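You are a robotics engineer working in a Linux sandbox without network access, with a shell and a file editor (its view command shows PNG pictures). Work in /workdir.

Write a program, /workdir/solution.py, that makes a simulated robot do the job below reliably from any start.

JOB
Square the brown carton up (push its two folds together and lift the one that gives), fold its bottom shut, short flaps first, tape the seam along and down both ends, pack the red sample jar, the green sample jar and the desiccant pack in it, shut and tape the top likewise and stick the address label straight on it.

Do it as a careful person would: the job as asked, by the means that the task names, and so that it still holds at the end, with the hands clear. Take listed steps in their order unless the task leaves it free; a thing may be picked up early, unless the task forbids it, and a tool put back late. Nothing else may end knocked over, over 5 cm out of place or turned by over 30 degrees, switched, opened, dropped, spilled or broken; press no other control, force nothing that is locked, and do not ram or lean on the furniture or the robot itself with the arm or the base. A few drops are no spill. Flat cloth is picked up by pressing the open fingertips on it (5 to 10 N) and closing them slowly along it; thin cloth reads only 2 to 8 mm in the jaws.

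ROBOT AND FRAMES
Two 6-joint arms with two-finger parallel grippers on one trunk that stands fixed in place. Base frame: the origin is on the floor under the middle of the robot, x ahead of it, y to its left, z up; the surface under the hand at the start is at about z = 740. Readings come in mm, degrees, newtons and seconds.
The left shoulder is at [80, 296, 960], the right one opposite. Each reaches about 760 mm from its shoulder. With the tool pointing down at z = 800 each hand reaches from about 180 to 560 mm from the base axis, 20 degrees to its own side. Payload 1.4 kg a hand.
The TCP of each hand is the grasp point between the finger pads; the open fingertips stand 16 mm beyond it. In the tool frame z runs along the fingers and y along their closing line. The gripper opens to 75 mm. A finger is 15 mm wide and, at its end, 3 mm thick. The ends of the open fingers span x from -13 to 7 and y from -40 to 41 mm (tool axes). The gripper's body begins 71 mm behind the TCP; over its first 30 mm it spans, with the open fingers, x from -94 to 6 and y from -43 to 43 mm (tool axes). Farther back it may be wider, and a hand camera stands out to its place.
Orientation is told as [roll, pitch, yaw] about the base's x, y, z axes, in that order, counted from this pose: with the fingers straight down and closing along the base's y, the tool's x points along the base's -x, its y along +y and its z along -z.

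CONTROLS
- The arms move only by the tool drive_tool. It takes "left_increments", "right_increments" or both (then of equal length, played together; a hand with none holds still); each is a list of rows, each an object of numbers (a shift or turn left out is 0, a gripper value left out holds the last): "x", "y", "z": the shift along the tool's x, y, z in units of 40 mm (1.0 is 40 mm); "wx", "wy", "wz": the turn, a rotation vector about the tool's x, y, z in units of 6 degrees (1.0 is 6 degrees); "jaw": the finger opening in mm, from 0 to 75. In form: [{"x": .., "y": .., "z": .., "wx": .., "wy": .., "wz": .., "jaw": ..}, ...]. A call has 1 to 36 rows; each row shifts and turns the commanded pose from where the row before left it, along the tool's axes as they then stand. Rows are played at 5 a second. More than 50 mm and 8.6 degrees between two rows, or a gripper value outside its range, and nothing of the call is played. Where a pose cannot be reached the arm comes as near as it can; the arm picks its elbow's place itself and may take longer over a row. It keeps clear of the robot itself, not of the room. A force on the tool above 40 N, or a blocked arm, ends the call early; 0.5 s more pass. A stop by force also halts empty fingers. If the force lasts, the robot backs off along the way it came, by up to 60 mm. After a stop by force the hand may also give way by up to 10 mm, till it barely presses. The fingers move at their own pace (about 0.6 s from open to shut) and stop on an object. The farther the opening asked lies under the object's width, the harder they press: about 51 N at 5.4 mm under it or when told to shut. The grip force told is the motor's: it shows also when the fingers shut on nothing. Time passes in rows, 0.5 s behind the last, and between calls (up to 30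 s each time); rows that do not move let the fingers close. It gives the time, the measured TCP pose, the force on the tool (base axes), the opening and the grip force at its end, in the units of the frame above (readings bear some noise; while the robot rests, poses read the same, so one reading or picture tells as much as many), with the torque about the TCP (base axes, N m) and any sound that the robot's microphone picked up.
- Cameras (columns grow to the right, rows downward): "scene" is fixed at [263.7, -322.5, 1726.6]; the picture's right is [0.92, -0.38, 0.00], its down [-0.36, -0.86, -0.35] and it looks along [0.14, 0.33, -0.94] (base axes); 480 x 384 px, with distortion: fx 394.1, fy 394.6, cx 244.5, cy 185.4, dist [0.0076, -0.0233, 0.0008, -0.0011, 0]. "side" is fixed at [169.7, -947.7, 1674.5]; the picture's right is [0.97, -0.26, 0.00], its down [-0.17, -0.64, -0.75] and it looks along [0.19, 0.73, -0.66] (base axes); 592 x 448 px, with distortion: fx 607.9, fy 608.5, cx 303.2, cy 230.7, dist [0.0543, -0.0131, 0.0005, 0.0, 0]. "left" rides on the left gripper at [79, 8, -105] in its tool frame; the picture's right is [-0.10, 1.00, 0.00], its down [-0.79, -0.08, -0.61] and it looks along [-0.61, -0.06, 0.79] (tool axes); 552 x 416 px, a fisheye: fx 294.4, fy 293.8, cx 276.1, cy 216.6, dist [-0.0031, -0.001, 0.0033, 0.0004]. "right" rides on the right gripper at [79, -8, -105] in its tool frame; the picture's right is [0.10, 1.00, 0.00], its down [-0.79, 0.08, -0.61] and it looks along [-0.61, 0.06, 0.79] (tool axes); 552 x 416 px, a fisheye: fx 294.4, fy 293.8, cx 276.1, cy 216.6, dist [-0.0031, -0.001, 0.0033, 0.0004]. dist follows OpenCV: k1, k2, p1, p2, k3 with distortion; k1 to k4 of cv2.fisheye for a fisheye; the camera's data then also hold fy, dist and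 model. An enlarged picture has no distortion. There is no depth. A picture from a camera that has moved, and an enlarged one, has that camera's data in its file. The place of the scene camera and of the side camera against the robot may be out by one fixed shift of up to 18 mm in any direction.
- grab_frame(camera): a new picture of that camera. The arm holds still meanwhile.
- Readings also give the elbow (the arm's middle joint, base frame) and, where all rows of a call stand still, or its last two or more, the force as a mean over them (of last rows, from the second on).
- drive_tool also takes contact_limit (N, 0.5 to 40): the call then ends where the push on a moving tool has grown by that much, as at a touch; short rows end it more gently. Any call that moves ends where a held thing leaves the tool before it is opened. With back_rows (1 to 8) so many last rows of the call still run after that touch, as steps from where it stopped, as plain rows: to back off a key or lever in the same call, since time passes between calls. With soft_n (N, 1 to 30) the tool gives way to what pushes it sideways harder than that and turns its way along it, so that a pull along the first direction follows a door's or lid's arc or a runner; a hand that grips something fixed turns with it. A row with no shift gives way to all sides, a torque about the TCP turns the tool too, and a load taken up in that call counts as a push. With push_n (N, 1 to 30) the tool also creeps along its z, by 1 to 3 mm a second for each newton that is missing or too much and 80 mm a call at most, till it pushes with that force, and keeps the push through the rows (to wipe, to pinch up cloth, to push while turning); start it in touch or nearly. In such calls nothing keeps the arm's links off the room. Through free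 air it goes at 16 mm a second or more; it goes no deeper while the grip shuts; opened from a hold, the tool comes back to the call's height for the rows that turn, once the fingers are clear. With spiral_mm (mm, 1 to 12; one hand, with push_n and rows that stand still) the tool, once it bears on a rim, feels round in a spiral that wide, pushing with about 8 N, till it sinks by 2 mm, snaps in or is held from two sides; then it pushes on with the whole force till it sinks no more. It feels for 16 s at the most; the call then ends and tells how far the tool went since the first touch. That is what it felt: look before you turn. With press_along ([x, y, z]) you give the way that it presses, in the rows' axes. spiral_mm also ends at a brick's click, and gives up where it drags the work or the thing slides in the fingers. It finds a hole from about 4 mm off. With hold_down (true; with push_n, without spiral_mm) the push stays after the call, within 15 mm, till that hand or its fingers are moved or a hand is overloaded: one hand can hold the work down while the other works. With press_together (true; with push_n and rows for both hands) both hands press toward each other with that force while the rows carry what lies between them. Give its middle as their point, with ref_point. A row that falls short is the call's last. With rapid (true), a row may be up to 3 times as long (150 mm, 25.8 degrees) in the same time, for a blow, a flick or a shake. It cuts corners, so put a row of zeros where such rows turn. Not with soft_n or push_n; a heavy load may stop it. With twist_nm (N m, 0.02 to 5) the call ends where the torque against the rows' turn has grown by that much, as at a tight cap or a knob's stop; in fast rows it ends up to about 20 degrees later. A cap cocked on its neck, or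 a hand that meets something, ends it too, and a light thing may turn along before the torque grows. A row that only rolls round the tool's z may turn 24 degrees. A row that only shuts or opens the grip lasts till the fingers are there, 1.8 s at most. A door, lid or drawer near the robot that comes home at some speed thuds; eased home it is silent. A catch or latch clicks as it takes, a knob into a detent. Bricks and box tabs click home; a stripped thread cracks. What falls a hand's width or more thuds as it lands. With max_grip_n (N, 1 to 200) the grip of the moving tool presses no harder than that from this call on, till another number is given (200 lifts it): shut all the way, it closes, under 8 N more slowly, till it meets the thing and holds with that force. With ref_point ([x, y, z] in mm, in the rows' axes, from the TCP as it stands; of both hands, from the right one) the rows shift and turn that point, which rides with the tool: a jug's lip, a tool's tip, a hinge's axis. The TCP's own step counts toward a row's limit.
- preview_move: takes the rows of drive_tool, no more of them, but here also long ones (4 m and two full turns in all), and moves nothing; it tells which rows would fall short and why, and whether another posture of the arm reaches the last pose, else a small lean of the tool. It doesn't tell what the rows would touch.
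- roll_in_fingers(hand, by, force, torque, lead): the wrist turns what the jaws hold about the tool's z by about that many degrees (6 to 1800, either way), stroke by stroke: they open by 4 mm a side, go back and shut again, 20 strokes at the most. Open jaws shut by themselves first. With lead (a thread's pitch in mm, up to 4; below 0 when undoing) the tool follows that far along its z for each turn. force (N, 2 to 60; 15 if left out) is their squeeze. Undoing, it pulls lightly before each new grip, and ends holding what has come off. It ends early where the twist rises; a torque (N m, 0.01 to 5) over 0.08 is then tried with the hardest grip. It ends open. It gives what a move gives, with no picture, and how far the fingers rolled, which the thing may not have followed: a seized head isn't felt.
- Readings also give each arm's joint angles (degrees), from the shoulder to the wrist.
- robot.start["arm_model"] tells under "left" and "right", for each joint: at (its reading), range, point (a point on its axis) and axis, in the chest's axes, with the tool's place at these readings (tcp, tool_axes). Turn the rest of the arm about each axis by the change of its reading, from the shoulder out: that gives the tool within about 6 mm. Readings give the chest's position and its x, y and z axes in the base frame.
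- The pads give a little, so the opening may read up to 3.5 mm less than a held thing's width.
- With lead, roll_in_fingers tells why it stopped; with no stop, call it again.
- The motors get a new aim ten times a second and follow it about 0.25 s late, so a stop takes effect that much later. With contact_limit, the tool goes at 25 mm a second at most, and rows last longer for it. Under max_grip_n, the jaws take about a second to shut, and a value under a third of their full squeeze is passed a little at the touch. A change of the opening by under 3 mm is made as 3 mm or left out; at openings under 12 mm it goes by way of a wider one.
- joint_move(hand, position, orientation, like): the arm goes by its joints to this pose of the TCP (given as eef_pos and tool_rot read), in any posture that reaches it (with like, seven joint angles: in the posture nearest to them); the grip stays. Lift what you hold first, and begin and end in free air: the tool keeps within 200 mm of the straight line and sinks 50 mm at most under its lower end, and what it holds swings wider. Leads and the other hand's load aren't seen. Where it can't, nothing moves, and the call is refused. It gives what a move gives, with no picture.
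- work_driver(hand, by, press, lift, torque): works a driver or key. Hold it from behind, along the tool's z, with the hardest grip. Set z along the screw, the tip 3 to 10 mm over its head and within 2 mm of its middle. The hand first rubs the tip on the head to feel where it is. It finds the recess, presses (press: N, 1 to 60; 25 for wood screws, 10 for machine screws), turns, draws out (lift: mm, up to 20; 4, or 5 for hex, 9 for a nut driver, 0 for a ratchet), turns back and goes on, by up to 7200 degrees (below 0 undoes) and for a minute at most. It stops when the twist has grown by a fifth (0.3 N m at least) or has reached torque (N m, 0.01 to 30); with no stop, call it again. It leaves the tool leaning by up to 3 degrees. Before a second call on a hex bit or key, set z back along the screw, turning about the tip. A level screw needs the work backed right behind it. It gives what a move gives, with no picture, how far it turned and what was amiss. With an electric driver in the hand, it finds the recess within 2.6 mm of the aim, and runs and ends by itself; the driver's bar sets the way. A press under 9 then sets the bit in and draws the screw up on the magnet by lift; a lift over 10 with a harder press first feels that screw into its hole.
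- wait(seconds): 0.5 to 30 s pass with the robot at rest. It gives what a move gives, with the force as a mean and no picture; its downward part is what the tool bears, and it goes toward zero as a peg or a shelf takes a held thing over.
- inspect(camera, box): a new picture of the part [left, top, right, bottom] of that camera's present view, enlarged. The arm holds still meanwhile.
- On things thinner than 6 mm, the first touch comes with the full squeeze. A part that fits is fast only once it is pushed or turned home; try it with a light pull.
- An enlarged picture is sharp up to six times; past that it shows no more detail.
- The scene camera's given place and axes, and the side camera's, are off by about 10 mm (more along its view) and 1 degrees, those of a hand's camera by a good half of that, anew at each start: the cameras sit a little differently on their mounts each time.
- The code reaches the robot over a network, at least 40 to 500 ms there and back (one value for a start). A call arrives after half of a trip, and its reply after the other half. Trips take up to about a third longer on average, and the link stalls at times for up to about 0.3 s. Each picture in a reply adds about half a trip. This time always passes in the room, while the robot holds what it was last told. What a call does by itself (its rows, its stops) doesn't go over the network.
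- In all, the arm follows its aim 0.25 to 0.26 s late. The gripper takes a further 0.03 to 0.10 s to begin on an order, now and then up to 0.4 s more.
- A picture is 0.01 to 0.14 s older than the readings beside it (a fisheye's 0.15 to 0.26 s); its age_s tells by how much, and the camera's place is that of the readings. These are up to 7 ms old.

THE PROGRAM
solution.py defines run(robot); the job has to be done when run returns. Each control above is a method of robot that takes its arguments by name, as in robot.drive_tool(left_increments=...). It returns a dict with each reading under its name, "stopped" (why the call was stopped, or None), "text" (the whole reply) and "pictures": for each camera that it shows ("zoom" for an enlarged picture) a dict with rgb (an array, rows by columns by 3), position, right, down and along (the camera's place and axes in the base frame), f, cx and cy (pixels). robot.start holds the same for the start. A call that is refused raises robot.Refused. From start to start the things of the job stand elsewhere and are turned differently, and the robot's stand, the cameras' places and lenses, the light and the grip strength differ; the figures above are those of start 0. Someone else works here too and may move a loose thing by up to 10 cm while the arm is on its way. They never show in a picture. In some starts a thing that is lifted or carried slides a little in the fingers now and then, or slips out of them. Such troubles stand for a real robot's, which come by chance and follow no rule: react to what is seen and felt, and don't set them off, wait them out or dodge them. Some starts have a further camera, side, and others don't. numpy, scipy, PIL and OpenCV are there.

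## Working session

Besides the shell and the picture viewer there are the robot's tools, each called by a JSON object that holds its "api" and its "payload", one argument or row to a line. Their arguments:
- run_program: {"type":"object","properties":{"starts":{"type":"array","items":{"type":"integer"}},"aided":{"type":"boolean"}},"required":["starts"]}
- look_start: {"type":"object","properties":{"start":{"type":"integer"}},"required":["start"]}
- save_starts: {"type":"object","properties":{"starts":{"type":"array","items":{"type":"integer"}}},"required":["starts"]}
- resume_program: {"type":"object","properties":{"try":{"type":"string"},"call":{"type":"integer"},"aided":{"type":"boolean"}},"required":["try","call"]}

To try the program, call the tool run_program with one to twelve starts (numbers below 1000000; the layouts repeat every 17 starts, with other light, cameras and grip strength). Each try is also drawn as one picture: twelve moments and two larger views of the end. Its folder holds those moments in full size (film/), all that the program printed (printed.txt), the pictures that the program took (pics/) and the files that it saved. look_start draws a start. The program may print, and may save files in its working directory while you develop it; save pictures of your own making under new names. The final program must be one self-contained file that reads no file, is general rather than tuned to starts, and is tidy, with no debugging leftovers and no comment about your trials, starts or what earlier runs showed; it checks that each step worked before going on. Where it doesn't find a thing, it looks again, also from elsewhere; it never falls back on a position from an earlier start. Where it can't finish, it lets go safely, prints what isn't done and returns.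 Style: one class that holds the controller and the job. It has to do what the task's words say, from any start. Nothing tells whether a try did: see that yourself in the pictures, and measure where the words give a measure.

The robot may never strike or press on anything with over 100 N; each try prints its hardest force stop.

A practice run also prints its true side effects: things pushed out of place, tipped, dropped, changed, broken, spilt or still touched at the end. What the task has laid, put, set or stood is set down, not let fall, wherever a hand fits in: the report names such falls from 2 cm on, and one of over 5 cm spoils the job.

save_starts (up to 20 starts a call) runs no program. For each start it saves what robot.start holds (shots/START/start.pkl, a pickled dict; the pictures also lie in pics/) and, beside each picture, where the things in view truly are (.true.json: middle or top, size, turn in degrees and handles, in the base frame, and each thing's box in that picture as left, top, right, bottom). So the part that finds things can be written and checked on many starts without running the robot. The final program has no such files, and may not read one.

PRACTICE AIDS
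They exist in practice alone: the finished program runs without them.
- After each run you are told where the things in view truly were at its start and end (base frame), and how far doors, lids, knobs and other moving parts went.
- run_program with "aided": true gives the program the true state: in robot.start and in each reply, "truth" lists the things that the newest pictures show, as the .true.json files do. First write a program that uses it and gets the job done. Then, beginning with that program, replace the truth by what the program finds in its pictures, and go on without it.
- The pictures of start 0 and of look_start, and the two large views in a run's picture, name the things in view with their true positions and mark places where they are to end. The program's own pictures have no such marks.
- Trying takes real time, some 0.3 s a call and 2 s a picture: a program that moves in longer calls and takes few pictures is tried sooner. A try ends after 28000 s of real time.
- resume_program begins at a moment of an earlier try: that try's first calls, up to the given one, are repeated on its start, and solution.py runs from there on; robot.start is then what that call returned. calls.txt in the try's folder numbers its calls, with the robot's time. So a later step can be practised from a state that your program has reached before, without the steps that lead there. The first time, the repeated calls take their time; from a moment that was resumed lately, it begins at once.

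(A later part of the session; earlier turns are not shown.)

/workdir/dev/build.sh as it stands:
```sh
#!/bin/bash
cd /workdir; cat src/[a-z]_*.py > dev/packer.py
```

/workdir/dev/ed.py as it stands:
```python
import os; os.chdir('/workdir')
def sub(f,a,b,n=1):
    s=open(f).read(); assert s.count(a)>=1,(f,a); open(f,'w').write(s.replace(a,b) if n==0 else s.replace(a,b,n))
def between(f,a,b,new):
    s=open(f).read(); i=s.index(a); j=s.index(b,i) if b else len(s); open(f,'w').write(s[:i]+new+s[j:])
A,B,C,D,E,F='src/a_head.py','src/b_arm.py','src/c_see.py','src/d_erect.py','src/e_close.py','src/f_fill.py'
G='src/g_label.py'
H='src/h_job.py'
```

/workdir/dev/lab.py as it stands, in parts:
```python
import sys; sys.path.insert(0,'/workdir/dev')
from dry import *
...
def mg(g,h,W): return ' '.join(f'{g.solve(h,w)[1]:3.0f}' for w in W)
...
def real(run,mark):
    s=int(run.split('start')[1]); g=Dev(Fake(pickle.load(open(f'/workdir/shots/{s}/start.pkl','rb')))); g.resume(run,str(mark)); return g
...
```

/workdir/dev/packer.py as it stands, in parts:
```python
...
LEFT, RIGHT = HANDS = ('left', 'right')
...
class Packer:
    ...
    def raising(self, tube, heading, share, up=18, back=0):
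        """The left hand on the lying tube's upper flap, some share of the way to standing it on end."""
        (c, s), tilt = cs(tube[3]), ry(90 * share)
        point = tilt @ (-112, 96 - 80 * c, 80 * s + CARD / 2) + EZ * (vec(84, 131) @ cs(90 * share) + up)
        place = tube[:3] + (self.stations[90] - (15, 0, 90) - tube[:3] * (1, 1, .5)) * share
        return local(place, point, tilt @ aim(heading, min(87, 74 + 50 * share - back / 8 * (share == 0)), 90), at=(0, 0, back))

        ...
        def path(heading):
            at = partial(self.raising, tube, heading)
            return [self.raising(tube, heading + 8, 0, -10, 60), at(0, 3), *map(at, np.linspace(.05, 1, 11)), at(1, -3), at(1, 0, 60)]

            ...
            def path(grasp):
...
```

```bash
cd /workdir; cat src/d_erect.py
```

```text
    # ---- erecting the carton

    @staticmethod
    def folds(wall, angle, force, lift=0, out=0, floor=(4, 0)):
        """Both hands on the flat carton's folds, the right one swung up about the lower wall's edge."""
        c, s = cs(angle)
        lean = ry(-25) @ rx(-35) if angle < 40 else ry(-30) @ rx(-52)
        point = (-20, -115 - (163 - min(angle, 5)) * c - 7 * s - out, floor[1] + lift + 138 * s)
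        return {LEFT: local(wall, (-20, 118 + out, floor[0] + lift * (out > 0)), lean @ DOWN,
                            (0, -force, -(3 + force / 6) * (force > 0))),
                RIGHT: local(wall, point, ry(-lift / 4 * (out > 0)) @ rx(max(angle - 10, 0) / 3) @ DOWN, (0, force, 0))}

    def squaring(self, wall, angle, force=0, weight=0, out=0, lift=0):
        """The left hand as a stop, and the right one's open fingers astride the tube's upper edge:
        one pushes the wall up, and the other comes down on the roof only to put a weight on it."""
        c, s = cs(angle)
        point = (-20, -115 - max(136 * c, 160 * c - 18) - CARD * s - out, 160 * s - (36 if weight else 21) + lift)
        return {LEFT: self.folds(wall, 0, force, lift, out / 2)[LEFT],
                RIGHT: local(wall, point, ry(-lift / 4) @ rx(36) @ DOWN, (0, force, -weight), OUTER, (-.061 * weight, 0, 0))}

    @staticmethod
    def locking(wall, angle, force=0, off=4):
        """The left hand on the lying tube's left flap."""
        c, s = cs(angle)
        return local(wall, (-47 - 68 * c - off * s, 115 - 68 * s + off * c, 42),
                     aim(angle * 2 / 3 - 80, 60, 65 + angle * 2 / 9), (force * s, -force * c, 0))

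    def raising(self, tube, heading, share, up=18, back=0):
        """The left hand on the lying tube's upper flap, some share of the way to standing it on end."""
        (c, s), tilt = cs(tube[3]), ry(90 * share)
        point = tilt @ (-112, 96 - 80 * c, 80 * s + CARD / 2) + EZ * (vec(84, 131) @ cs(90 * share) + up)
        place = tube[:3] + (self.stations[90] - (15, 0, 90) - tube[:3] * (1, 1, .5)) * share
        return local(place, point, tilt @ aim(heading, min(87, 74 + 50 * share - back / 8 * (share == 0)), 90), at=(0, 0, back))

    def plan_opening(self, flat):
        wall = moved(flat, 0, 80)
        start, hold = self.folds(wall, 0, 0, out=18), self.squaring(wall, 89, 3, 23)
        return both(start, self.folds(wall, 0, 25, 18), self.folds(wall, 100, 4), self.folds(wall, 35, 0, 20, 25),
                    self.squaring(wall, 36, out=34),
                    *(hold | {LEFT: self.locking(wall, *stage)} for stage in ((0, 0, 25), (30, 4), (105, 5.5))))

    @staticmethod
    def ground(start, end, half=(127, 193)):
        """Points on the ground that the carton covers between two places."""
        grid = np.array(list(product(*(np.linspace(-size, size, 2 + size // 10) for size in half), [15])))
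        return np.concatenate([spot(place, grid) for place in np.linspace(start, end, 6)])

    def leeway(self, start, end, names=('feeder', 'placard')):
        return distance(self.ground(start, end), joined(self.things[name] for name in names)).min() - 4

    def choose_stations(self):
        """The places at which the standing carton is worked: with its seam across, for taping, and half turned over."""
        for heading, depth, first, reach, gap in ((90, 105, -160, (60, 230), 55), (TAPING, 112, -130, (0, 0), 160)):
            places = [vec(max(455, self.near_edge + depth), first - y, heading) for y in range(0, 71, 10)]
            self.stations[heading] = max(places, key=lambda place: min(gap, distance(
                vec(*place[:2] + reach, TABLE)[None], self.things['feeder'])[0]))
        self.stations[ROLLING] = vec(540, self.stations[TAPING][1] - 20, ROLLING)

    def choose_flat(self):
        """The place at which the flat carton is opened."""
        now = self.carton[:3]
        places = [vec(*place) for place in product((445, 460, 430), range(-290, -100, 15), (0, -10, 10))]
        places.sort(key=lambda place: norm((place - now) * (.3, .3, 1)) + norm((place - (445, -200, 0)) * (1, .5, 3)))

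        def room(place, without=('gun', *GOODS)):
            return min(self.room(self.plan_opening(place), ('carton', *without), 0), self.leeway(place, place))

        if (abs(now - (445, -200, 0)) < (35, 105, 14)).all() and room(now) > 4:
            return now
        return next((place for without in ((), GOODS, ('gun', *GOODS)) for place in places if room(place, without) > 7),
                    max(places[:40], key=room))

    def make_room(self, paths=(), ways=()):
        """Put aside the gun and the goods that lie where the carton or the hands have to go, or behind the carton.
        The ways are the places through which the flat carton will pass.  Returns points in that zone."""
        zone = np.concatenate([
            *(self.ground(place, place + (0, 0, 150), (120, 85)) for place in self.stations.values()),
            self.ground(*[self.stations[TAPING] + (155, 0, -TAPING)] * 2, (70, 110)), *map(self.ground, ways, ways[1:]),
            *(self.body(hand, waypoint, opening=20)[0] for hand in paths for waypoint in paths[hand])])
        zone = zone[zone[:, 2] < TABLE + 80]
        for name in ('gun', *GOODS):
            if name in self.things and distance(zone, self.things[name]).min() < 8:
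                self.look_for(name)
                if name == 'gun':
                    self.ready_gun(zone, [])
                elif not self.inside(self.place[name]):
                    self.put_aside(name, zone)
                self.park()
        return zone

    def plan_slide(self, goal):
        """Places through which the flat carton gets to a goal, past the fixed things and if it can be past all."""
        now = self.carton[:3].copy()
        vias = product((goal[0], now[0]), (goal[1], now[1], -250, -290), (goal[2], now[2], (goal[2] + now[2]) / 2))
        places = [now, goal, *(via for via in map(np.array, vias) if min(norm(via - now), norm(via - goal)) > 20)]
        costs = cdist(places, places) + 80
        for names in (('feeder', 'placard'), ['gun'], *([name] for name in GOODS)):
            least = min(8, self.leeway(now, now, names) - 1, self.leeway(goal, goal, names) - 1)
            for i, j in combinations(range(len(places)), 2):
                short = max(0, least - self.leeway(places[i], places[j], names))
                costs[[i, j], [j, i]] += (200 + 100 * short * (len(names) > 1)) * (short > 0)
        before, order = dijkstra(costs, indices=1, return_predecessors=True)[1], [0]
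        while order[-1] != 1:
            order.append(before[order[-1]])
        return [places[k] for k in order]

    def drag(self, goal):
        """Slide the carton some way toward a place: flat, under two fingertips; standing, between them."""
        now, flat = self.carton[:3].copy(), self.stance == LYING
        end = now + (goal - now) / max(1, abs(goal[2] - now[2]) / 45)
        middle = (now[2] + end[2]) / 2
        square = 0 if flat else middle if self.stance == ON_END else wrap(middle + 5, 90) - 5

        def tip(hand, posture, share, gap=0, force=0, pull=0):
            side = rz(square - middle) @ EY * SIDE[hand]
            point, out = (105 * side + 9 * EZ, EZ) if flat else (side * (118.4, 83.4, 0) + (HINGE[self.stance] - 22) * EZ, side)
            first, second = (now + (end - now) * f for f in (share, share + .01))
            here, there = spot(first, point + gap * out), spot(second, point + gap * out)
            return way(here, aim(*posture), pull * (there - here) / (norm(there - here) + .05) - force * rz(first[2]) @ out)

        postures = {hand: self.choose(
            [(heading, pitch) for pitch in (10, 25, 40, 55) for heading in (0, -25, -50, 25)] if flat else
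            [(square - SIDE[hand] * turn, pitch) for turn in (90, 70, 110, 55, 125, 45, 35) for pitch in (55, 65, 78)],
            lambda posture: {hand: [tip(hand, posture, f, gap, 6) for f in (0, 1) for gap in (0, 40)]}, opening=0) for hand in HANDS}

        def tips(*arguments):
            return {hand: tip(hand, postures[hand], *arguments) for hand in HANDS}

        self.approach(tips(0, 40), 0)
        self.move(both(tips(0, 1), tips(0, 0, 6), *(tips(f, 0, 6, .6 + 3 * flat) for f in np.linspace(0, 1, 6))), step=10, hold=2)
        self.expect(end)
        self.move(both(tips(1), tips(1, 45)))

    def open_tube(self):
        """Push the two folds together and lift the right one."""
        wall = moved(self.carton, 0, 80)
        self.approach(self.folds(wall, 0, 0, 40, 18), 0)
        self.move(self.folds(wall, 0, 0, out=18, floor=(-3, -6)), step=6, hold=1)
        floor = [self.point(hand)[2] - TABLE for hand in HANDS]

        def push(angle, force, lift=0, out=0):
            return self.folds(wall, angle, force, lift, out, floor)

        def span():
            return norm(self.point(LEFT) - self.point(RIGHT))

        self.move(both(push(0, 1, 4), push(0, 6, 5)), step=2.5)
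        self.move(push(0, 12, 5), step=5, hold=1)
        flat = span()
        require(380 < flat < 410, 'the folds are not between the fingers')
        self.move(both(push(0, 14, 20), push(0, self.strength, 20)), step=5, hold=2)
        self.move(both(push(10, self.strength - 3, 4), push(15, 15, 2), push(30, 9)), step=10, hold=1)
        if span() > flat - 5:
            self.strength = min(self.strength + 2, 29)
            return self.move(both(push(0, 8, 4), push(0, 0, 4), push(0, 0, 40, 18)), step=10)
        self.rival = self.stance, self.carton.copy()
        self.expect(moved(wall, 0, -60), 42)
        self.move(both(push(50, 6), push(70, 5), push(85, 4), push(100, 4)), step=10, hold=1)
        self.move(both(push(80, 0), push(60, 0), push(40, 0, 0, 10), push(35, 0, 20, 25), push(35, 0, 70, 35)), step=12)

    def lock_tube(self):
        """Press the tube square and fold in a short bottom flap, which keeps it so."""
        shear, aimed = self.carton[3], 86
        wall = moved(self.carton, 0, 80 * cs(shear)[0])
        self.approach(self.squaring(wall, shear, out=38, lift=50), {LEFT: 0, RIGHT: 75})
        self.move(self.squaring(wall, shear, out=32), hold=1)
        self.move(both(self.squaring(wall, shear, out=15), self.squaring(wall, shear, 3)), step=4)
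        self.move(both(*(self.squaring(wall, angle, 3.2 / cs(angle)[1]) for angle in np.linspace(shear, aimed, 8))), step=8)
        for weight in (4, 23, 23, 23):
            self.move(self.squaring(wall, aimed, 3, weight), step=6, turn=3, hold=1)
            fold, edge = (self.point(LEFT) - spot(wall, (0, 0, 0))) @ rz(wall[2]), self.point(RIGHT, OUTER)
            short = (((self.point(LEFT) - edge) @ rz(wall[2]))[1] - 239) / 2.4
            aimed += np.clip(short, -8, 8)
            if abs(short) > 16 or abs(short) < 1.5 and weight > 4:
                break
        require(abs(short) < 5, 'the tube does not get square')
        wall, aimed = moved(wall, 0, fold[1] - 121), aimed - (fold[1] - 121) / 2.4
        self.expect(wall, 90)
        self.move({LEFT: [self.folds(wall, 0, 0, lift, out)[LEFT] for lift, out in ((12, 15), (70, 40))]})
        self.transit(LEFT, self.locking(wall, 0, off=25))
        self.move({LEFT: [self.locking(wall, angle, min(5, 2 + angle / 5)) for angle in range(0, 106, 5)]}, step=8, hold=2)
        self.expect(moved(wall, 0, -10), 85, (0, 55, 0, 0))
        self.move({LEFT: [self.locking(wall, 80), self.locking(wall, 45), self.locking(wall, 0, off=25)]}, step=20)
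        self.move({RIGHT: [self.squaring(wall, aimed, weight=.1)[RIGHT], self.squaring(wall, 84)[RIGHT],
                           self.squaring(wall, 80, out=25, lift=60)[RIGHT]]}, step=12)

    def open_flat(self):
        """Open the flat carton, or first slide it to where that can be done."""
        flat = self.choose_flat()
        if norm(flat - self.carton[:3]) > 0:
            places = self.plan_slide(flat)
            self.make_room(self.plan_opening(flat), places)
            self.drag(places[1])
        else:
            self.make_room(self.plan_opening(flat), [flat, flat])
            self.open_tube()

    def stand_up(self):
        """Take the tube by its upper flap and stand it on end, bottom up."""
        tube = self.carton.copy()

        def path(heading):
            at = partial(self.raising, tube, heading)
            return [self.raising(tube, heading + 8, 0, -10, 60), at(0, 3), *map(at, np.linspace(.05, 1, 11)), at(1, -3), at(1, 0, 60)]

        path = path(self.choose((-65, -72, -68, -58, -80), lambda heading: {LEFT: path(heading)}))
        self.approach({LEFT: path[0]}, 50)
        self.move({LEFT: path[1]})
        self.pinch_card(LEFT)
        self.rival, self.stance = (LYING, tube), INVERTED
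        self.expect(self.stations[90] + (-15, 0, tube[2] / 2), 180 - tube[3], tube[[6, 5, 4, 7]])
        self.move({LEFT: path[2:-2]}, turn=5)
        self.move({LEFT: path[-2]}, step=6)
        self.grip(LEFT, 45)
        self.move({LEFT: path[-1]})
```

```bash
cd /workdir; python3 - <<'E'
import sys; sys.path.insert(0,'/workdir/dev')
from ed import *
sub(D,"tube[:3] * (1, 1, .5)) * share","tube[:3] * (1, 1, 1.5)) * share")
sub(D,"(-15, 0, tube[2] / 2)","(-15, 0, -tube[2] / 2)")
E
bash dev/build.sh; cat > /tmp/a.py <<'E'
import sys,os; sys.path.insert(0,"/workdir/dev")
from lab import *
g=real('092_start12','trouble186'); t0=g.carton.copy()
for hd in (-14,-12,-6,0,6,12,14):
  t=t0.copy(); t[2]=hd
  out=[]
  for heading in (-58,-62,-65,-68,-72,-80):
    at=partial(g.raising,t,heading)
    P=[g.raising(t,heading+8,0,-10,60),at(0,3),*map(at,np.linspace(.05,1,11)),at(1,-3),at(1,0,60)]
    m=mg(g,LEFT,P); out.append((heading,min(m[:4]),min(m[4:])))
  print(hd,out)
print(t0)
E
python3 /tmp/a.py
```

```text
-14 [(-58, ' ', ' '), (-62, ' ', ' '), (-65, ' ', ' '), (-68, ' ', ' '), (-72, ' ', ' '), (-80, ' ', ' ')]
-12 [(-58, ' ', ' '), (-62, ' ', ' '), (-65, ' ', ' '), (-68, ' ', ' '), (-72, ' ', ' '), (-80, ' ', ' ')]
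-6 [(-58, ' ', ' '), (-62, ' ', ' '), (-65, ' ', ' '), (-68, ' ', ' '), (-72, ' ', ' '), (-80, ' ', ' ')]
0 [(-58, ' ', ' '), (-62, ' ', ' '), (-65, ' ', ' '), (-68, ' ', ' '), (-72, ' ', ' '), (-80, ' ', ' ')]
6 [(-58, ' ', ' '), (-62, ' ', ' '), (-65, ' ', ' '), (-68, ' ', ' '), (-72, ' ', ' '), (-80, ' ', ' ')]
12 [(-58, ' ', ' '), (-62, ' ', ' '), (-65, ' ', ' '), (-68, ' ', ' '), (-72, ' ', ' '), (-80, ' ', ' ')]
14 [(-58, ' ', ' '), (-62, ' ', ' '), (-65, ' ', ' '), (-68, ' ', ' '), (-72, ' ', ' '), (-80, ' ', ' ')]
[449.6 -95.2 -12.5  85.8   0.3  55.    1.1   1.7]
```

```bash
cd /workdir; cat src/a_head.py src/b_arm.py
```

```text
"""Erect, pack, tape and label a carton with two soft-jointed arms.

Lengths are in mm, angles in degrees, forces in N, all in the base frame.  A waypoint is
(position, axes, wrench): where the tool is to stand and what it is to exert there.  The joints
are springs, so a wrench is made by commanding them past the waypoint.  A set of boxes is
(centres, axes, half sizes).
"""
import warnings
from collections import Counter
from contextlib import suppress
from functools import partial
from itertools import combinations, product

import cv2
import numpy as np
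from scipy.ndimage import map_coordinates
from scipy.sparse.csgraph import dijkstra
from scipy.spatial.distance import cdist
from scipy.spatial.transform import Rotation

LEFT, RIGHT = HANDS = ('left', 'right')
LYING, INVERTED, ON_END, UPRIGHT = 'lying', 'inverted', 'on end', 'upright'
HINGE = {INVERTED: 181.5, ON_END: 150, UPRIGHT: 104.4}
GOODS = 'red', 'green', 'pack'
TAPING, ROLLING = -35, -40
SLOTS = {'red': (TAPING, 72, 45), 'green': (TAPING, 15, 10), 'pack': (90, 62, 30)}
OTHER = {LEFT: RIGHT, RIGHT: LEFT}
SIDE = {LEFT: 1, RIGHT: -1}
SHOULDER = {hand: np.array([60, 300. * SIDE[hand], 960]) for hand in HANDS}
JOINT_LOW = np.array([-148., -88, 2, -88, 2, -118])
JOINT_HIGH = np.array([173., 118, 175, 88, 178, 118])
STIFFNESS = np.array([80., 80, 80, 10, 10, 10])
FLEX = .085
SAG = np.array([0, 2.5, -1, 5.5, 1.5, 0]) / 1000
DOWN = np.diag([-1., 1, -1])
EX, EY, EZ = np.eye(3)
TIP, OUTER = np.array([-3., 0, 16]), np.array([-3., -37.5, 16])
PARKED = {LEFT: np.array([-25., -4, 106, 66, 34, -79]), RIGHT: np.array([-33., -39, 104, 70, 36, 61])}
LOOKOUT = np.array([-32., 42, 49, 71, 32, -101])
BALL = 42
STAND = (np.array([(35., 0, 660), (-55, 0, 1000), (-55, 0, 1600)]), np.array([np.eye(3)] * 3),
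         np.array([(125., 450, 200), (35, 35, 400), (130, 170, 250)]))
TABLE = 740.
CARD = 3.4
LENS = np.array([79., 0, -105])
CORNERS = np.array(list(product((-1, 1), repeat=3)))


def require(condition, otherwise):
    if not condition:
        raise RuntimeError(otherwise)


def vec(*values):
    return np.array(values, float)


def cs(angle):
    return np.cos(np.radians(angle)), np.sin(np.radians(angle))


def rx(angle):
    c, s = cs(angle)
    return np.array([[1, 0, 0], [0, c, -s], [0, s, c]])


def ry(angle):
    c, s = cs(angle)
    return np.array([[c, 0, s], [0, 1, 0], [-s, 0, c]])


def rz(angle):
    c, s = cs(angle)
    return np.array([[c, -s, 0], [s, c, 0], [0, 0, 1]])


def turned(rotvec):
    return Rotation.from_rotvec(np.radians(rotvec)).as_matrix()


def rotvec(axes):
    return np.degrees(Rotation.from_matrix(axes).as_rotvec())


def norm(v):
    return np.linalg.norm(v, axis=-1)


def wrap(angle, period=360):
    return (angle + period / 2) % period - period / 2


def aim(heading, pitch, roll=0):
    """Tool axes that point along a heading, pitched up from straight down."""
    return rz(heading) @ ry(-pitch) @ DOWN @ rz(roll)


def way(point, axes, force=(0, 0, 0), at=TIP, torque=(0, 0, 0)):
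    """Waypoint that puts the tool's point `at` on `point` and exerts `force` there."""
    arm = axes @ at
    return point - arm, axes, np.r_[force, np.cross(arm / 1000, force) + torque]


def spot(place, point):
    """A point given in the frame of a place (x, y, heading) on the table."""
    return vec(*place[:2], TABLE) + np.asarray(point) @ rz(place[2]).T


def moved(place, x, y, turn=0):
    return vec(*spot(place, (x, y, 0))[:2], place[2] + turn)


def local(place, point, axes, force=(0, 0, 0), at=TIP, torque=(0, 0, 0)):
    """A waypoint given in the frame of a place."""
    turn = rz(place[2])
    return way(spot(place, point), turn @ axes, turn @ force, at, turn @ torque)


def shifted(waypoint, shift):
    return (waypoint[0] + shift, *waypoint[1:])


def both(*moments):
    """Each hand's path from a series of moments, which give each hand a waypoint."""
    return {hand: [moment[hand] for moment in moments] for hand in moments[0]}


def box(centre, heading, half):
    return vec(centre), rz(heading)[None], vec(half)


def joined(sets):
    return tuple(map(np.concatenate, zip(*sets)))


def corners(boxes):
    return boxes[0][:, None] + (CORNERS * boxes[2][:, None]) @ boxes[1].transpose(0, 2, 1)


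def drum(x, y, radius, low, high):
    return np.array([(x + radius * cs(a)[0], y + radius * cs(a)[1], z) for a in range(0, 360, 12) for z in (low, high)])


def forward(hand, q):
    """Tool position and axes, and the joints' places and axes."""
    g = -SIDE[hand]
    base = rz(g * q[0])
    shoulder = SHOULDER[hand] + base[:, 0] * 20
    elbow = shoulder + base @ ry(q[1]) @ (0, 0, 264)
    wrist = elbow + base @ ry(q[1] + q[2]) @ (-60, 0, 245)
    bent = base @ ry(q[1] + q[2] + q[3])
    neck = wrist + bent[:, 2] * 74
    axes = bent @ rx(g * (q[4] - 90)) @ rz(g * q[5])
    places = np.array([SHOULDER[hand], shoulder, elbow, wrist, neck, neck])
    pins = np.array([g * EZ, base[:, 1], base[:, 1], base[:, 1], g * bent[:, 0], g * axes[:, 2]])
    return neck + axes @ (44, 0, 166.3), axes, places, pins


def inverse(hand, position, axes):
    """Joint angles for a tool pose, and how many mm of reach are left."""
    g = -SIDE[hand]
    neck = position - axes @ (44, 0, 166.3) - SHOULDER[hand]
    heading = np.degrees(np.arctan2(neck[1], neck[0]))
    local = rz(-heading) @ axes
    pitch = (np.degrees(np.arctan2(local[0, 2], local[2, 2])) + 60) % 360 - 60
    sway = -np.degrees(np.arcsin(np.clip(local[1, 2], -1, 1)))
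    rest = (ry(pitch) @ rx(sway)).T @ local
    out, up = np.hypot(*neck[:2]) - 20 - 74 * cs(pitch)[1], neck[2] - 74 * cs(pitch)[0]
    span, fore = np.hypot(out, up), np.hypot(245, 60)
    bend = np.arccos(np.clip((span ** 2 - 264 ** 2 - fore ** 2) / (2 * 264 * fore), -1, 1))
    lift = np.degrees(np.arctan2(out, up) - np.arctan2(fore * np.sin(bend), 264 + fore * np.cos(bend)))
    elbow = np.degrees(bend + np.arctan2(60, 245))
    roll = np.degrees(np.arctan2(rest[1, 0], rest[0, 0]))
    return vec(g * heading, lift, elbow, pitch - lift - elbow, 90 + g * sway, g * roll), 264 + fore - span


def yielding(hand, q, wrench=np.zeros(6)):
    """Degrees by which the links sag under the hand's weight, and by which the joints give under a wrench."""
    position, axes, places, pins = forward(hand, q)
    levers = np.cross(pins, position - places)
    sag = -SAG * (levers - np.cross(pins, axes @ (36, 0, 100)))[:, 2]
    return sag, np.degrees((levers @ wrench[:3] / 1000 + pins @ wrench[3:]) / STIFFNESS) * (1 + FLEX)


def panels(centre, axes, shear, flaps):
    """The carton's twelve boards.  Its x runs along the seam and its z along the tube;
    flaps[end][wall] counts the walls at -y, +x, +y, -x, and end 1 is at +z."""
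    slant = vec(-cs(shear)[0], cs(shear)[1], 0) * 80
    corners = [-115 * EX - slant, 115 * EX - slant, 115 * EX + slant, -115 * EX + slant]
    boards = []
    for k in range(4):
        a, b = corners[k], corners[(k + 1) % 4]
        length, middle, rise = norm(b - a), (a + b) / 2, (50.5, 47)[k % 2]
        along = (b - a) / length
        out = vec(along[1], -along[0], 0)
        boards.append((middle + out * CARD / 2, np.c_[along, out, EZ], (length / 2, CARD / 2, rise)))
        for end, z in enumerate((-EZ, EZ)):
            c, s = cs(flaps[end][k])
            free, face = z * c - out * s, out * c + z * s
            boards.append((middle + z * rise + free * 40 + face * CARD / 2, np.c_[along, face, free],
                           (length / 2 - 3, CARD / 2, 40)))
    centres, frames, halves = map(np.array, zip(*boards))
    return centre + centres @ axes.T, axes @ frames, halves


def distance(points, boxes):
    """Signed distance from each point to the nearest box."""
    over = abs((points[None] - boxes[0][:, None]) @ boxes[1]) - boxes[2][:, None]
    return (norm(np.maximum(over, 0)) + np.minimum(over.max(2), 0)).min(0)


def off_line(points, a, b):
    """Least distance of the points from a line segment."""
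    share = np.clip((points - a) @ (b - a) / ((b - a) @ (b - a)), 0, 1)
    return norm(points - a - share[:, None] * (b - a)).min()


def cast(boxes, eye, rays):
    """How many ray lengths from the eye each ray meets its first box, and which."""
    origin = np.einsum('bi,bij->bj', eye - boxes[0], boxes[1])[:, None]
    local = rays @ boxes[1] + 1e-12
    a, b = (-boxes[2][:, None] - origin) / local, (boxes[2][:, None] - origin) / local
    enter, leave = np.minimum(a, b).max(2), np.maximum(a, b).min(2)
    hits = np.where((enter <= leave) & (enter > 0), enter, np.inf)
    return hits.min(0), hits.argmin(0)


def project(camera, points):
    local = (points - camera['position']) @ camera['axes']
    k = camera.get('dist', np.zeros(5))
    if camera.get('model') == 'fisheye':
        radius = np.maximum(norm(local[..., :2]), 1e-9)
        t = np.arctan2(radius, local[..., 2])
        flat = local[..., :2] * (t * np.polyval([*k[::-1], 1], t * t) / radius)[..., None]
    else:
        flat = np.clip(local[..., :2] / np.maximum(local[..., 2:], 1), -1.5, 1.5)
        x, y = flat[..., 0], flat[..., 1]
        r2 = x * x + y * y
        skew = np.stack([2 * k[2] * x * y + k[3] * (r2 + 2 * x * x), k[2] * (r2 + 2 * y * y) + 2 * k[3] * x * y], -1)
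        flat = flat * np.polyval([k[4], k[1], k[0], 1], r2)[..., None] + skew
    return flat * (camera['f'], camera.get('fy', camera['f'])) + (camera['cx'], camera['cy'])


def sample(image, pixels):
    return map_coordinates(image, [pixels[..., 1], pixels[..., 0]], order=1, cval=np.nan)


def ramp(value, low, high):
    return np.clip((value - low) / (high - low), 0, 1)


def climb(score, x, steps, rounds=5):
    """Pattern search for the highest score."""
    x = vec(*x)
    best = score(x)
    for level in range(rounds):
        for _ in range(8):
            before = best
            for step in np.diag(steps) / 2 ** level:
                for trial in (x + step, x - step):
                    value = score(trial)
                    if value > best:
                        x, best = trial, value
                        break
            if best == before:
                break
    return x, best


ROLLER, BALANCE = vec(235.5, -32.5, 0), vec(115, 10, 0)
FORWARD = [(np.zeros(3), ry(-pitch) @ DOWN) for pitch in (25, 40, 48)]
REVERSED = 35 * EX, rz(180) @ ry(22) @ DOWN
GUN = np.r_[drum(128, 26.5, 54, -29, 29), drum(235.5, -32.5, 12, -29, 29)[::5],
            [(x, y, z) for x, y in ((-60, 0), (100, -30), (160, -40), (200, -45), (225, -5)) for z in (-20, 20)]]
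ROLL = [(hue, drum(128, 26.5, radius, z, z)) for hue, radius, z in (('orange', 53, 53), ('dark', 37, 54), ('blue', 35.2, 54.5))]
SOLIDS = {'red': [('red', drum(0, 0, 25, 0, 40))], 'green': [('green', drum(0, 0, 25, 0, 40))],
          'gun': [('blue', CORNERS * (62, 11, 14) + (3, -2, 29)), *ROLL]}
class Packer:
    """The arm controller, the vision and the job."""

    def __init__(self, robot):
        self.robot = robot
        self.reading = robot.start
        self.given = {name: {k: v for k, v in picture.items() if k != 'rgb'} | {'size': picture['rgb'].shape[1::-1]}
                      for name, picture in robot.start['pictures'].items()}
        self.offset = {hand: np.zeros(6) for hand in HANDS}
        self.base = {hand: (SHOULDER[hand], np.eye(3)) for hand in HANDS}
        self.mount = {name: np.zeros(6) for name in (*HANDS, 'scene')}
        self.jaw = {hand: robot.start[hand + '_grip_width'] for hand in HANDS}
        self.load = {hand: np.zeros((0, 3)) for hand in HANDS}
        self.things = {'anything': box((500, 0, TABLE), 0, (400, 700, 80)),
                       'wall': box((400, 700, 1000), 0, (600, 130, 600))}
        self.place, self.held, self.grasp, self.gun_home = {}, None, None, None
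        self.stance, self.carton, self.rival = LYING, None, None
        self.near_edge, self.stations, self.slack = None, {}, None
        self.strength, self.packed, self.stroked, self.taped, self.labelled = 25, [], False, set(), None
        self.tries = Counter()
        self.cameras, self.clouds = [], {}
        self.random = np.random.default_rng(0)
        self.command, self.target = {}, {}
        self.resync()

    # ---- readings and motion

    def joints(self, hand):
        return np.delete(vec(*self.reading[hand + '_joint angles']), 2)

    def pose(self, hand, q=None):
        """Where the tool truly stands at these joint readings, or now."""
        if q is None:
            q = self.joints(hand) + FLEX * (self.joints(hand) - self.command[hand])
        q = q + self.offset[hand]
        position, axes = forward(hand, q + yielding(hand, q)[0])[:2]
        origin, tilt = self.base[hand]
        return origin + tilt @ (position - SHOULDER[hand]), tilt @ axes

    def point(self, hand, at=TIP):
        position, axes = self.pose(hand)
        return position + axes @ at

    def width(self, hand):
        return self.reading[hand + '_grip_width']

    def miss(self, hand):
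        """How far the fingertips are from their waypoint."""
        return norm(self.point(hand) - self.target[hand][0] - self.target[hand][1] @ TIP)

    def resync(self):
        """After a stop the commanded pose of both hands is the measured one."""
        for hand in HANDS:
            self.command[hand] = self.joints(hand)
            self.target[hand] = (*self.pose(hand), np.zeros(6))

    def solve(self, hand, waypoint):
        """Joint command for a waypoint, and its margin to the arm's limits."""
        position, axes, wrench = waypoint
        origin, tilt = self.base[hand]
        q, spare = inverse(hand, SHOULDER[hand] + (position - origin) @ tilt, tilt.T @ axes)
        sag, give = yielding(hand, q, wrench)
        q = q - sag - self.offset[hand]
        both = np.array([q, q + give])
        return q + give, min((both - JOINT_LOW).min(), (JOINT_HIGH - both).min(), both[:, 2].min() - 20, spare)

    def drive(self, **arguments):
        self.reading = self.robot.drive_tool(**arguments)
        if self.reading['stopped'] or 'out of reach' in self.reading['text']:
            self.resync()
            raise RuntimeError(self.reading['stopped'] or 'a move fell short')

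    def play(self, paths, jaw=None):
        """Play equally long lists of joint commands."""
        jaw = jaw if isinstance(jaw, dict) else dict.fromkeys(paths, jaw)
        for first in range(0, len(next(iter(paths.values()))), 36):
            arguments = {}
            for hand, path in paths.items():
                poses = [forward(hand, q)[:2] for q in (self.command[hand], *path[first:first + 36])]
                rows = [dict(zip(('x', 'y', 'z', 'wx', 'wy', 'wz'),
                                 np.r_[(b[0] - a[0]) @ a[1] / 40, rotvec(a[1].T @ b[1]) / 6].tolist()))
                        for a, b in zip(poses, poses[1:])]
                if jaw.get(hand) is not None:
                    self.jaw[hand] = rows[0]['jaw'] = float(jaw[hand])
                arguments[hand + '_increments'] = rows
                self.command[hand] = path[first:first + 36][-1]
            self.drive(**arguments)

    @staticmethod
    def rows_between(hand, q0, q1, step, turn):
        a, b = forward(hand, q0), forward(hand, q1)
        return max(norm(b[0] - a[0]) / step, norm(rotvec(a[1].T @ b[1])) / turn)

    def move(self, paths, step=15, turn=6, hold=0, jaw=None):
        """Take the hands together through their waypoints along straight lines."""
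        paths = {hand: path if isinstance(path, list) else [path] for hand, path in paths.items()}
        commands = {hand: [] for hand in paths}
        for leg in zip(*paths.values()):
            ends = {hand: (self.target[hand], end) for hand, end in zip(paths, leg)}
            count = 1 + int(max(max(norm(b[0] - a[0]) / step, norm(rotvec(a[1].T @ b[1])) / turn,
                                    self.rows_between(hand, self.solve(hand, a)[0], self.solve(hand, b)[0], 2 * step, 6))
                                for hand, (a, b) in ends.items()))
            for hand, (a, b) in ends.items():
                swing = rotvec(a[1].T @ b[1])
                for f in np.arange(1, count + 1) / count:
                    q, margin = self.solve(hand, (a[0] + (b[0] - a[0]) * f, a[1] @ turned(swing * f),
                                                  a[2] + (b[2] - a[2]) * f))
                    if margin < 0:
                        self.resync_targets()
                        raise RuntimeError(f'the {hand} hand cannot reach {b[0].round()}')
                    commands[hand].append(q)
                self.target[hand] = b
        self.play({hand: path + path[-1:] * hold for hand, path in commands.items()}, jaw)

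    def resync_targets(self):
        for hand in HANDS:
            self.target[hand] = (*self.pose(hand, self.command[hand]), np.zeros(6))

    def nudge(self, hand, shift, **options):
        """Move by a shift, and stop pushing."""
        self.move({hand: (self.target[hand][0] + shift, self.target[hand][1], np.zeros(6))}, **options)

    def grip(self, hand, opening, **options):
        self.jaw[hand] = opening
        self.drive(**{hand + '_increments': [{'jaw': float(opening)}] * 2}, **options)

    def release(self, hand, opening):
        self.load[hand], self.held = np.zeros((0, 3)), None
        self.grip(hand, opening, max_grip_n=200)

    def pinch_card(self, hand):
        self.grip(hand, 0)
        require(1.5 < self.width(hand) < 8, 'the flap is not in the fingers')

    # ---- clearance and routes

    def cloud(self, opening):
        """Points on the hand's surface, in the tool frame."""
        opening = 5 * round(opening / 5)
        if opening not in self.clouds:
            points = []
            for z in (16, 6, -6, -18, -32, -45, -58):
                heel = np.interp(-z, [-16, 8, 27, 38, 45], [-8, -33, -57, -79, -100])
                half = opening / 2 + np.interp(-z, [-16, 4, 25, 60], [3, 7, 25, 25])
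                points += [(x, y, z) for x in np.linspace(heel, 2, 2 + int(-heel / 22))
                           for y in {half, -half, opening / 2, -opening / 2}]
            points += [(x, y, z) for x in np.linspace(-94, 6, 6) for y in np.linspace(-48, 48, 5) for z in (-71, -101)]
            points += [(33 * cs(a)[0] - 44, 33 * cs(a)[1], z) for z in (-120, -145, -170) for a in range(0, 360, 45)]
            points += [(x, y, z) for x in (65, 95) for y in (-22, 22) for z in (-95, -125)]
            points += [(79 - 100 * f, 0, -115 - 20 * f) for f in np.linspace(0, 1, 6)]
            self.clouds[opening] = np.array(points)
        return self.clouds[opening]

    def body(self, hand, waypoint=None, q=None, opening=None):
        """Points on the hand, on its load and along the arm, and the hand's clearance to its own arm."""
        if q is None:
            q = self.joints(hand) if waypoint is None else self.solve(hand, (*waypoint[:2], np.zeros(6)))[0]
        position, axes = self.pose(hand, q)
        places = forward(hand, q + self.offset[hand])[2]
        cloud, load = (position + points @ axes.T
                       for points in (self.cloud(self.jaw[hand] if opening is None else opening), self.load[hand]))
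        arm = [places[k] + (places[k + 1] - places[k]) * i / n for k, n in ((1, 5), (2, 6), (3, 2)) for i in range(n)]
        points = np.r_[cloud, load]
        own = min(off_line(points, places[0] - 100 * EZ, places[0]) - 65, off_line(points, *places[1:3]) - 45)
        return cloud, load, np.array([*arm, places[4]]), own

    @staticmethod
    def apart(a, b):
        """Clearance between two bodies, less the margins that the robot itself insists on."""
        parts = product(zip(a, (7, -5, 66)), zip(b, (7, -5, 66)))
        return min(cdist(u, v).min(initial=np.inf) - r - s for (u, r), (v, s) in parts)

    @staticmethod
    def gaps(body, things):
        """Clearance of a body to the table, to the robot itself and to each thing."""
        points, radii = np.r_[body[:3]], np.repeat([0, 0, BALL], [len(part) for part in body[:3]])
        gaps = [(distance(points, thing) - radii).min() for thing in (STAND, *things)]
        return vec((points[:, 2] - radii).min() - TABLE, min(body[3], gaps[0]), *gaps[1:])

    def route(self, hand, goal, margin):
        """Joint waypoints of a free path, or None; near its ends it may be as tight as they are."""
        other = joined(self.body(OTHER[hand], q=q)[:3] for q in (None, self.command[OTHER[hand]]))
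        start, weight = self.command[hand], vec(8, 8, 6, 4, 3, 2)

        def length(a, b):
            return norm((b - a) * weight)

        def gaps(q):
            body = self.body(hand, q=q)
            return np.r_[self.gaps(body, self.things.values()), self.apart(body, other)]

        def free(q):
            lengths = length(q, vec(start, goal))
            if lengths.min() > 25 and ((q < JOINT_LOW + 2).any() or (q > JOINT_HIGH - 2).any() or q[2] < 20):
                return False
            return (gaps(q) >= np.minimum(margin, (ends - 3 + .1 * lengths[:, None]).min(0))).all()

        def clear(a, b):
            count = int(length(a, b) / 20) + 1
            return all(free(a + (b - a) * (i + 1) / count) for i in self.random.permutation(count))

        def shortened(path):
            skip = next(k for k in range(len(path) - 1, 0, -1) if k == 1 or clear(path[0], path[k]))
            return [path[0], path[-1]] if skip == len(path) - 1 else [path[0], *shortened(path[skip:])]

        ends = np.array([gaps(start), gaps(goal)])
        if clear(start, goal):
            return [start, goal]
        trees, found = ([[start]], [[goal]]), []
        for k in range(1200):
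            spread = self.random.uniform(15, 75 + k / 6) / weight
            lure = start + (goal - start) * self.random.random() + self.random.normal(size=6) * spread
            branch = min(trees[k % 2], key=lambda path: length(path[-1], lure))
            q = branch[-1] + (lure - branch[-1]) * min(1, self.random.uniform(40, 400) / length(branch[-1], lure))
            if free(q) and clear(branch[-1], q):
                trees[k % 2].append([*branch, q])
                other_end = min(trees[1 - k % 2], key=lambda path: length(path[-1], q))
                if clear(q, other_end[-1]):
                    found.append(shortened([*branch, q, *other_end[::-1]][::1 - k % 2 * 2]))
            if len(found) > 5 or found and k > 150:
                return min(found, key=lambda path: sum(map(length, path, path[1:])))

    def transit(self, hand, waypoint, jaw=None, step=40):
        """Go through free air to a waypoint."""
        goal, margin = self.solve(hand, waypoint)
        if margin < 0:
            raise RuntimeError(f'the {hand} hand cannot reach {waypoint[0].round()}')
        if jaw is not None:
            self.jaw[hand] = max(jaw, self.jaw[hand])
        path, commands = self.route(hand, goal, 25) or self.route(hand, goal, 14) or self.route(hand, goal, 6), []
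        require(path, f'no free way for the {hand} hand')
        for a, b in zip(path, path[1:]):
            probe = np.linspace(a, b, 13)
            count = 1 + int(12 * max(self.rows_between(hand, u, v, step, 8) for u, v in zip(probe, probe[1:])))
            commands += [*np.linspace(a, b, count + 1)[1:], b]
        self.target[hand] = waypoint
        self.play({hand: commands}, jaw)

    def room(self, paths, without=('carton',), opening=None, enough=-np.inf, beside=()):
        """The least reach margin, in degrees, or half clearance along the hands' waypoints."""
        least = min(self.solve(hand, waypoint)[1] for hand, path in paths.items() for waypoint in path)
        things = [*beside, *(boxes for name, boxes in self.things.items() if name not in without)]
        idle = [self.body(hand, q=PARKED[hand], opening=75) for hand in HANDS if hand not in paths]
        for moment in zip(*paths.values()):
            if least < enough:
                break
            bodies = [self.body(hand, waypoint, opening=opening) for hand, waypoint in zip(paths, moment)]
            for body in bodies:
                gaps = self.gaps(body, things)
                least = min(least, gaps[1:].min() / 2, gaps[0] + 18)
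            least = min(least, self.apart(*bodies, *idle) / 2 - 15 * len(idle))
        return least

    def best(self, options, plan, good=8, least=0, **settings):
        """The first of the options whose plan has room enough, else the one with the most, else None."""
        best = None
        for option in options:
            room = self.room(plan(option), enough=least, **settings)
            if room > least:
                best, least = option, room
            if least >= good:
                break
        return best

    def choose(self, options, plan, **settings):
        option = self.best(options, plan, **settings)
        require(option is not None, 'no posture fits')
        return option

    def park(self, *hands):
        """Take the hands aside, to where their cameras watch the carton."""
        for hand in hands or sorted(HANDS, key=lambda hand: -self.point(hand)[2]):
            if norm(self.command[hand] - PARKED[hand]) > 1:
                self.transit(hand, (*self.pose(hand, PARKED[hand]), np.zeros(6)))

    def approach(self, waypoints, jaw):
        """Bring the hands up to the carton, and make sure that it is still in its place."""
        for hand, waypoint in waypoints.items():
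            self.transit(hand, waypoint, jaw[hand] if isinstance(jaw, dict) else jaw)
        self.glance(*waypoints)

    def anchor(self, hand):
        """Make the robot's own commanded pose equal to ours."""
        position, axes = forward(hand, self.command[hand])[:2]
        angles = Rotation.from_matrix(axes @ DOWN).as_euler('xyz', degrees=True)
        self.reading = self.robot.joint_move(hand=hand, position=position.tolist(), orientation=angles.tolist(),
                                             like=np.insert(self.command[hand], 2, 0).tolist())
```

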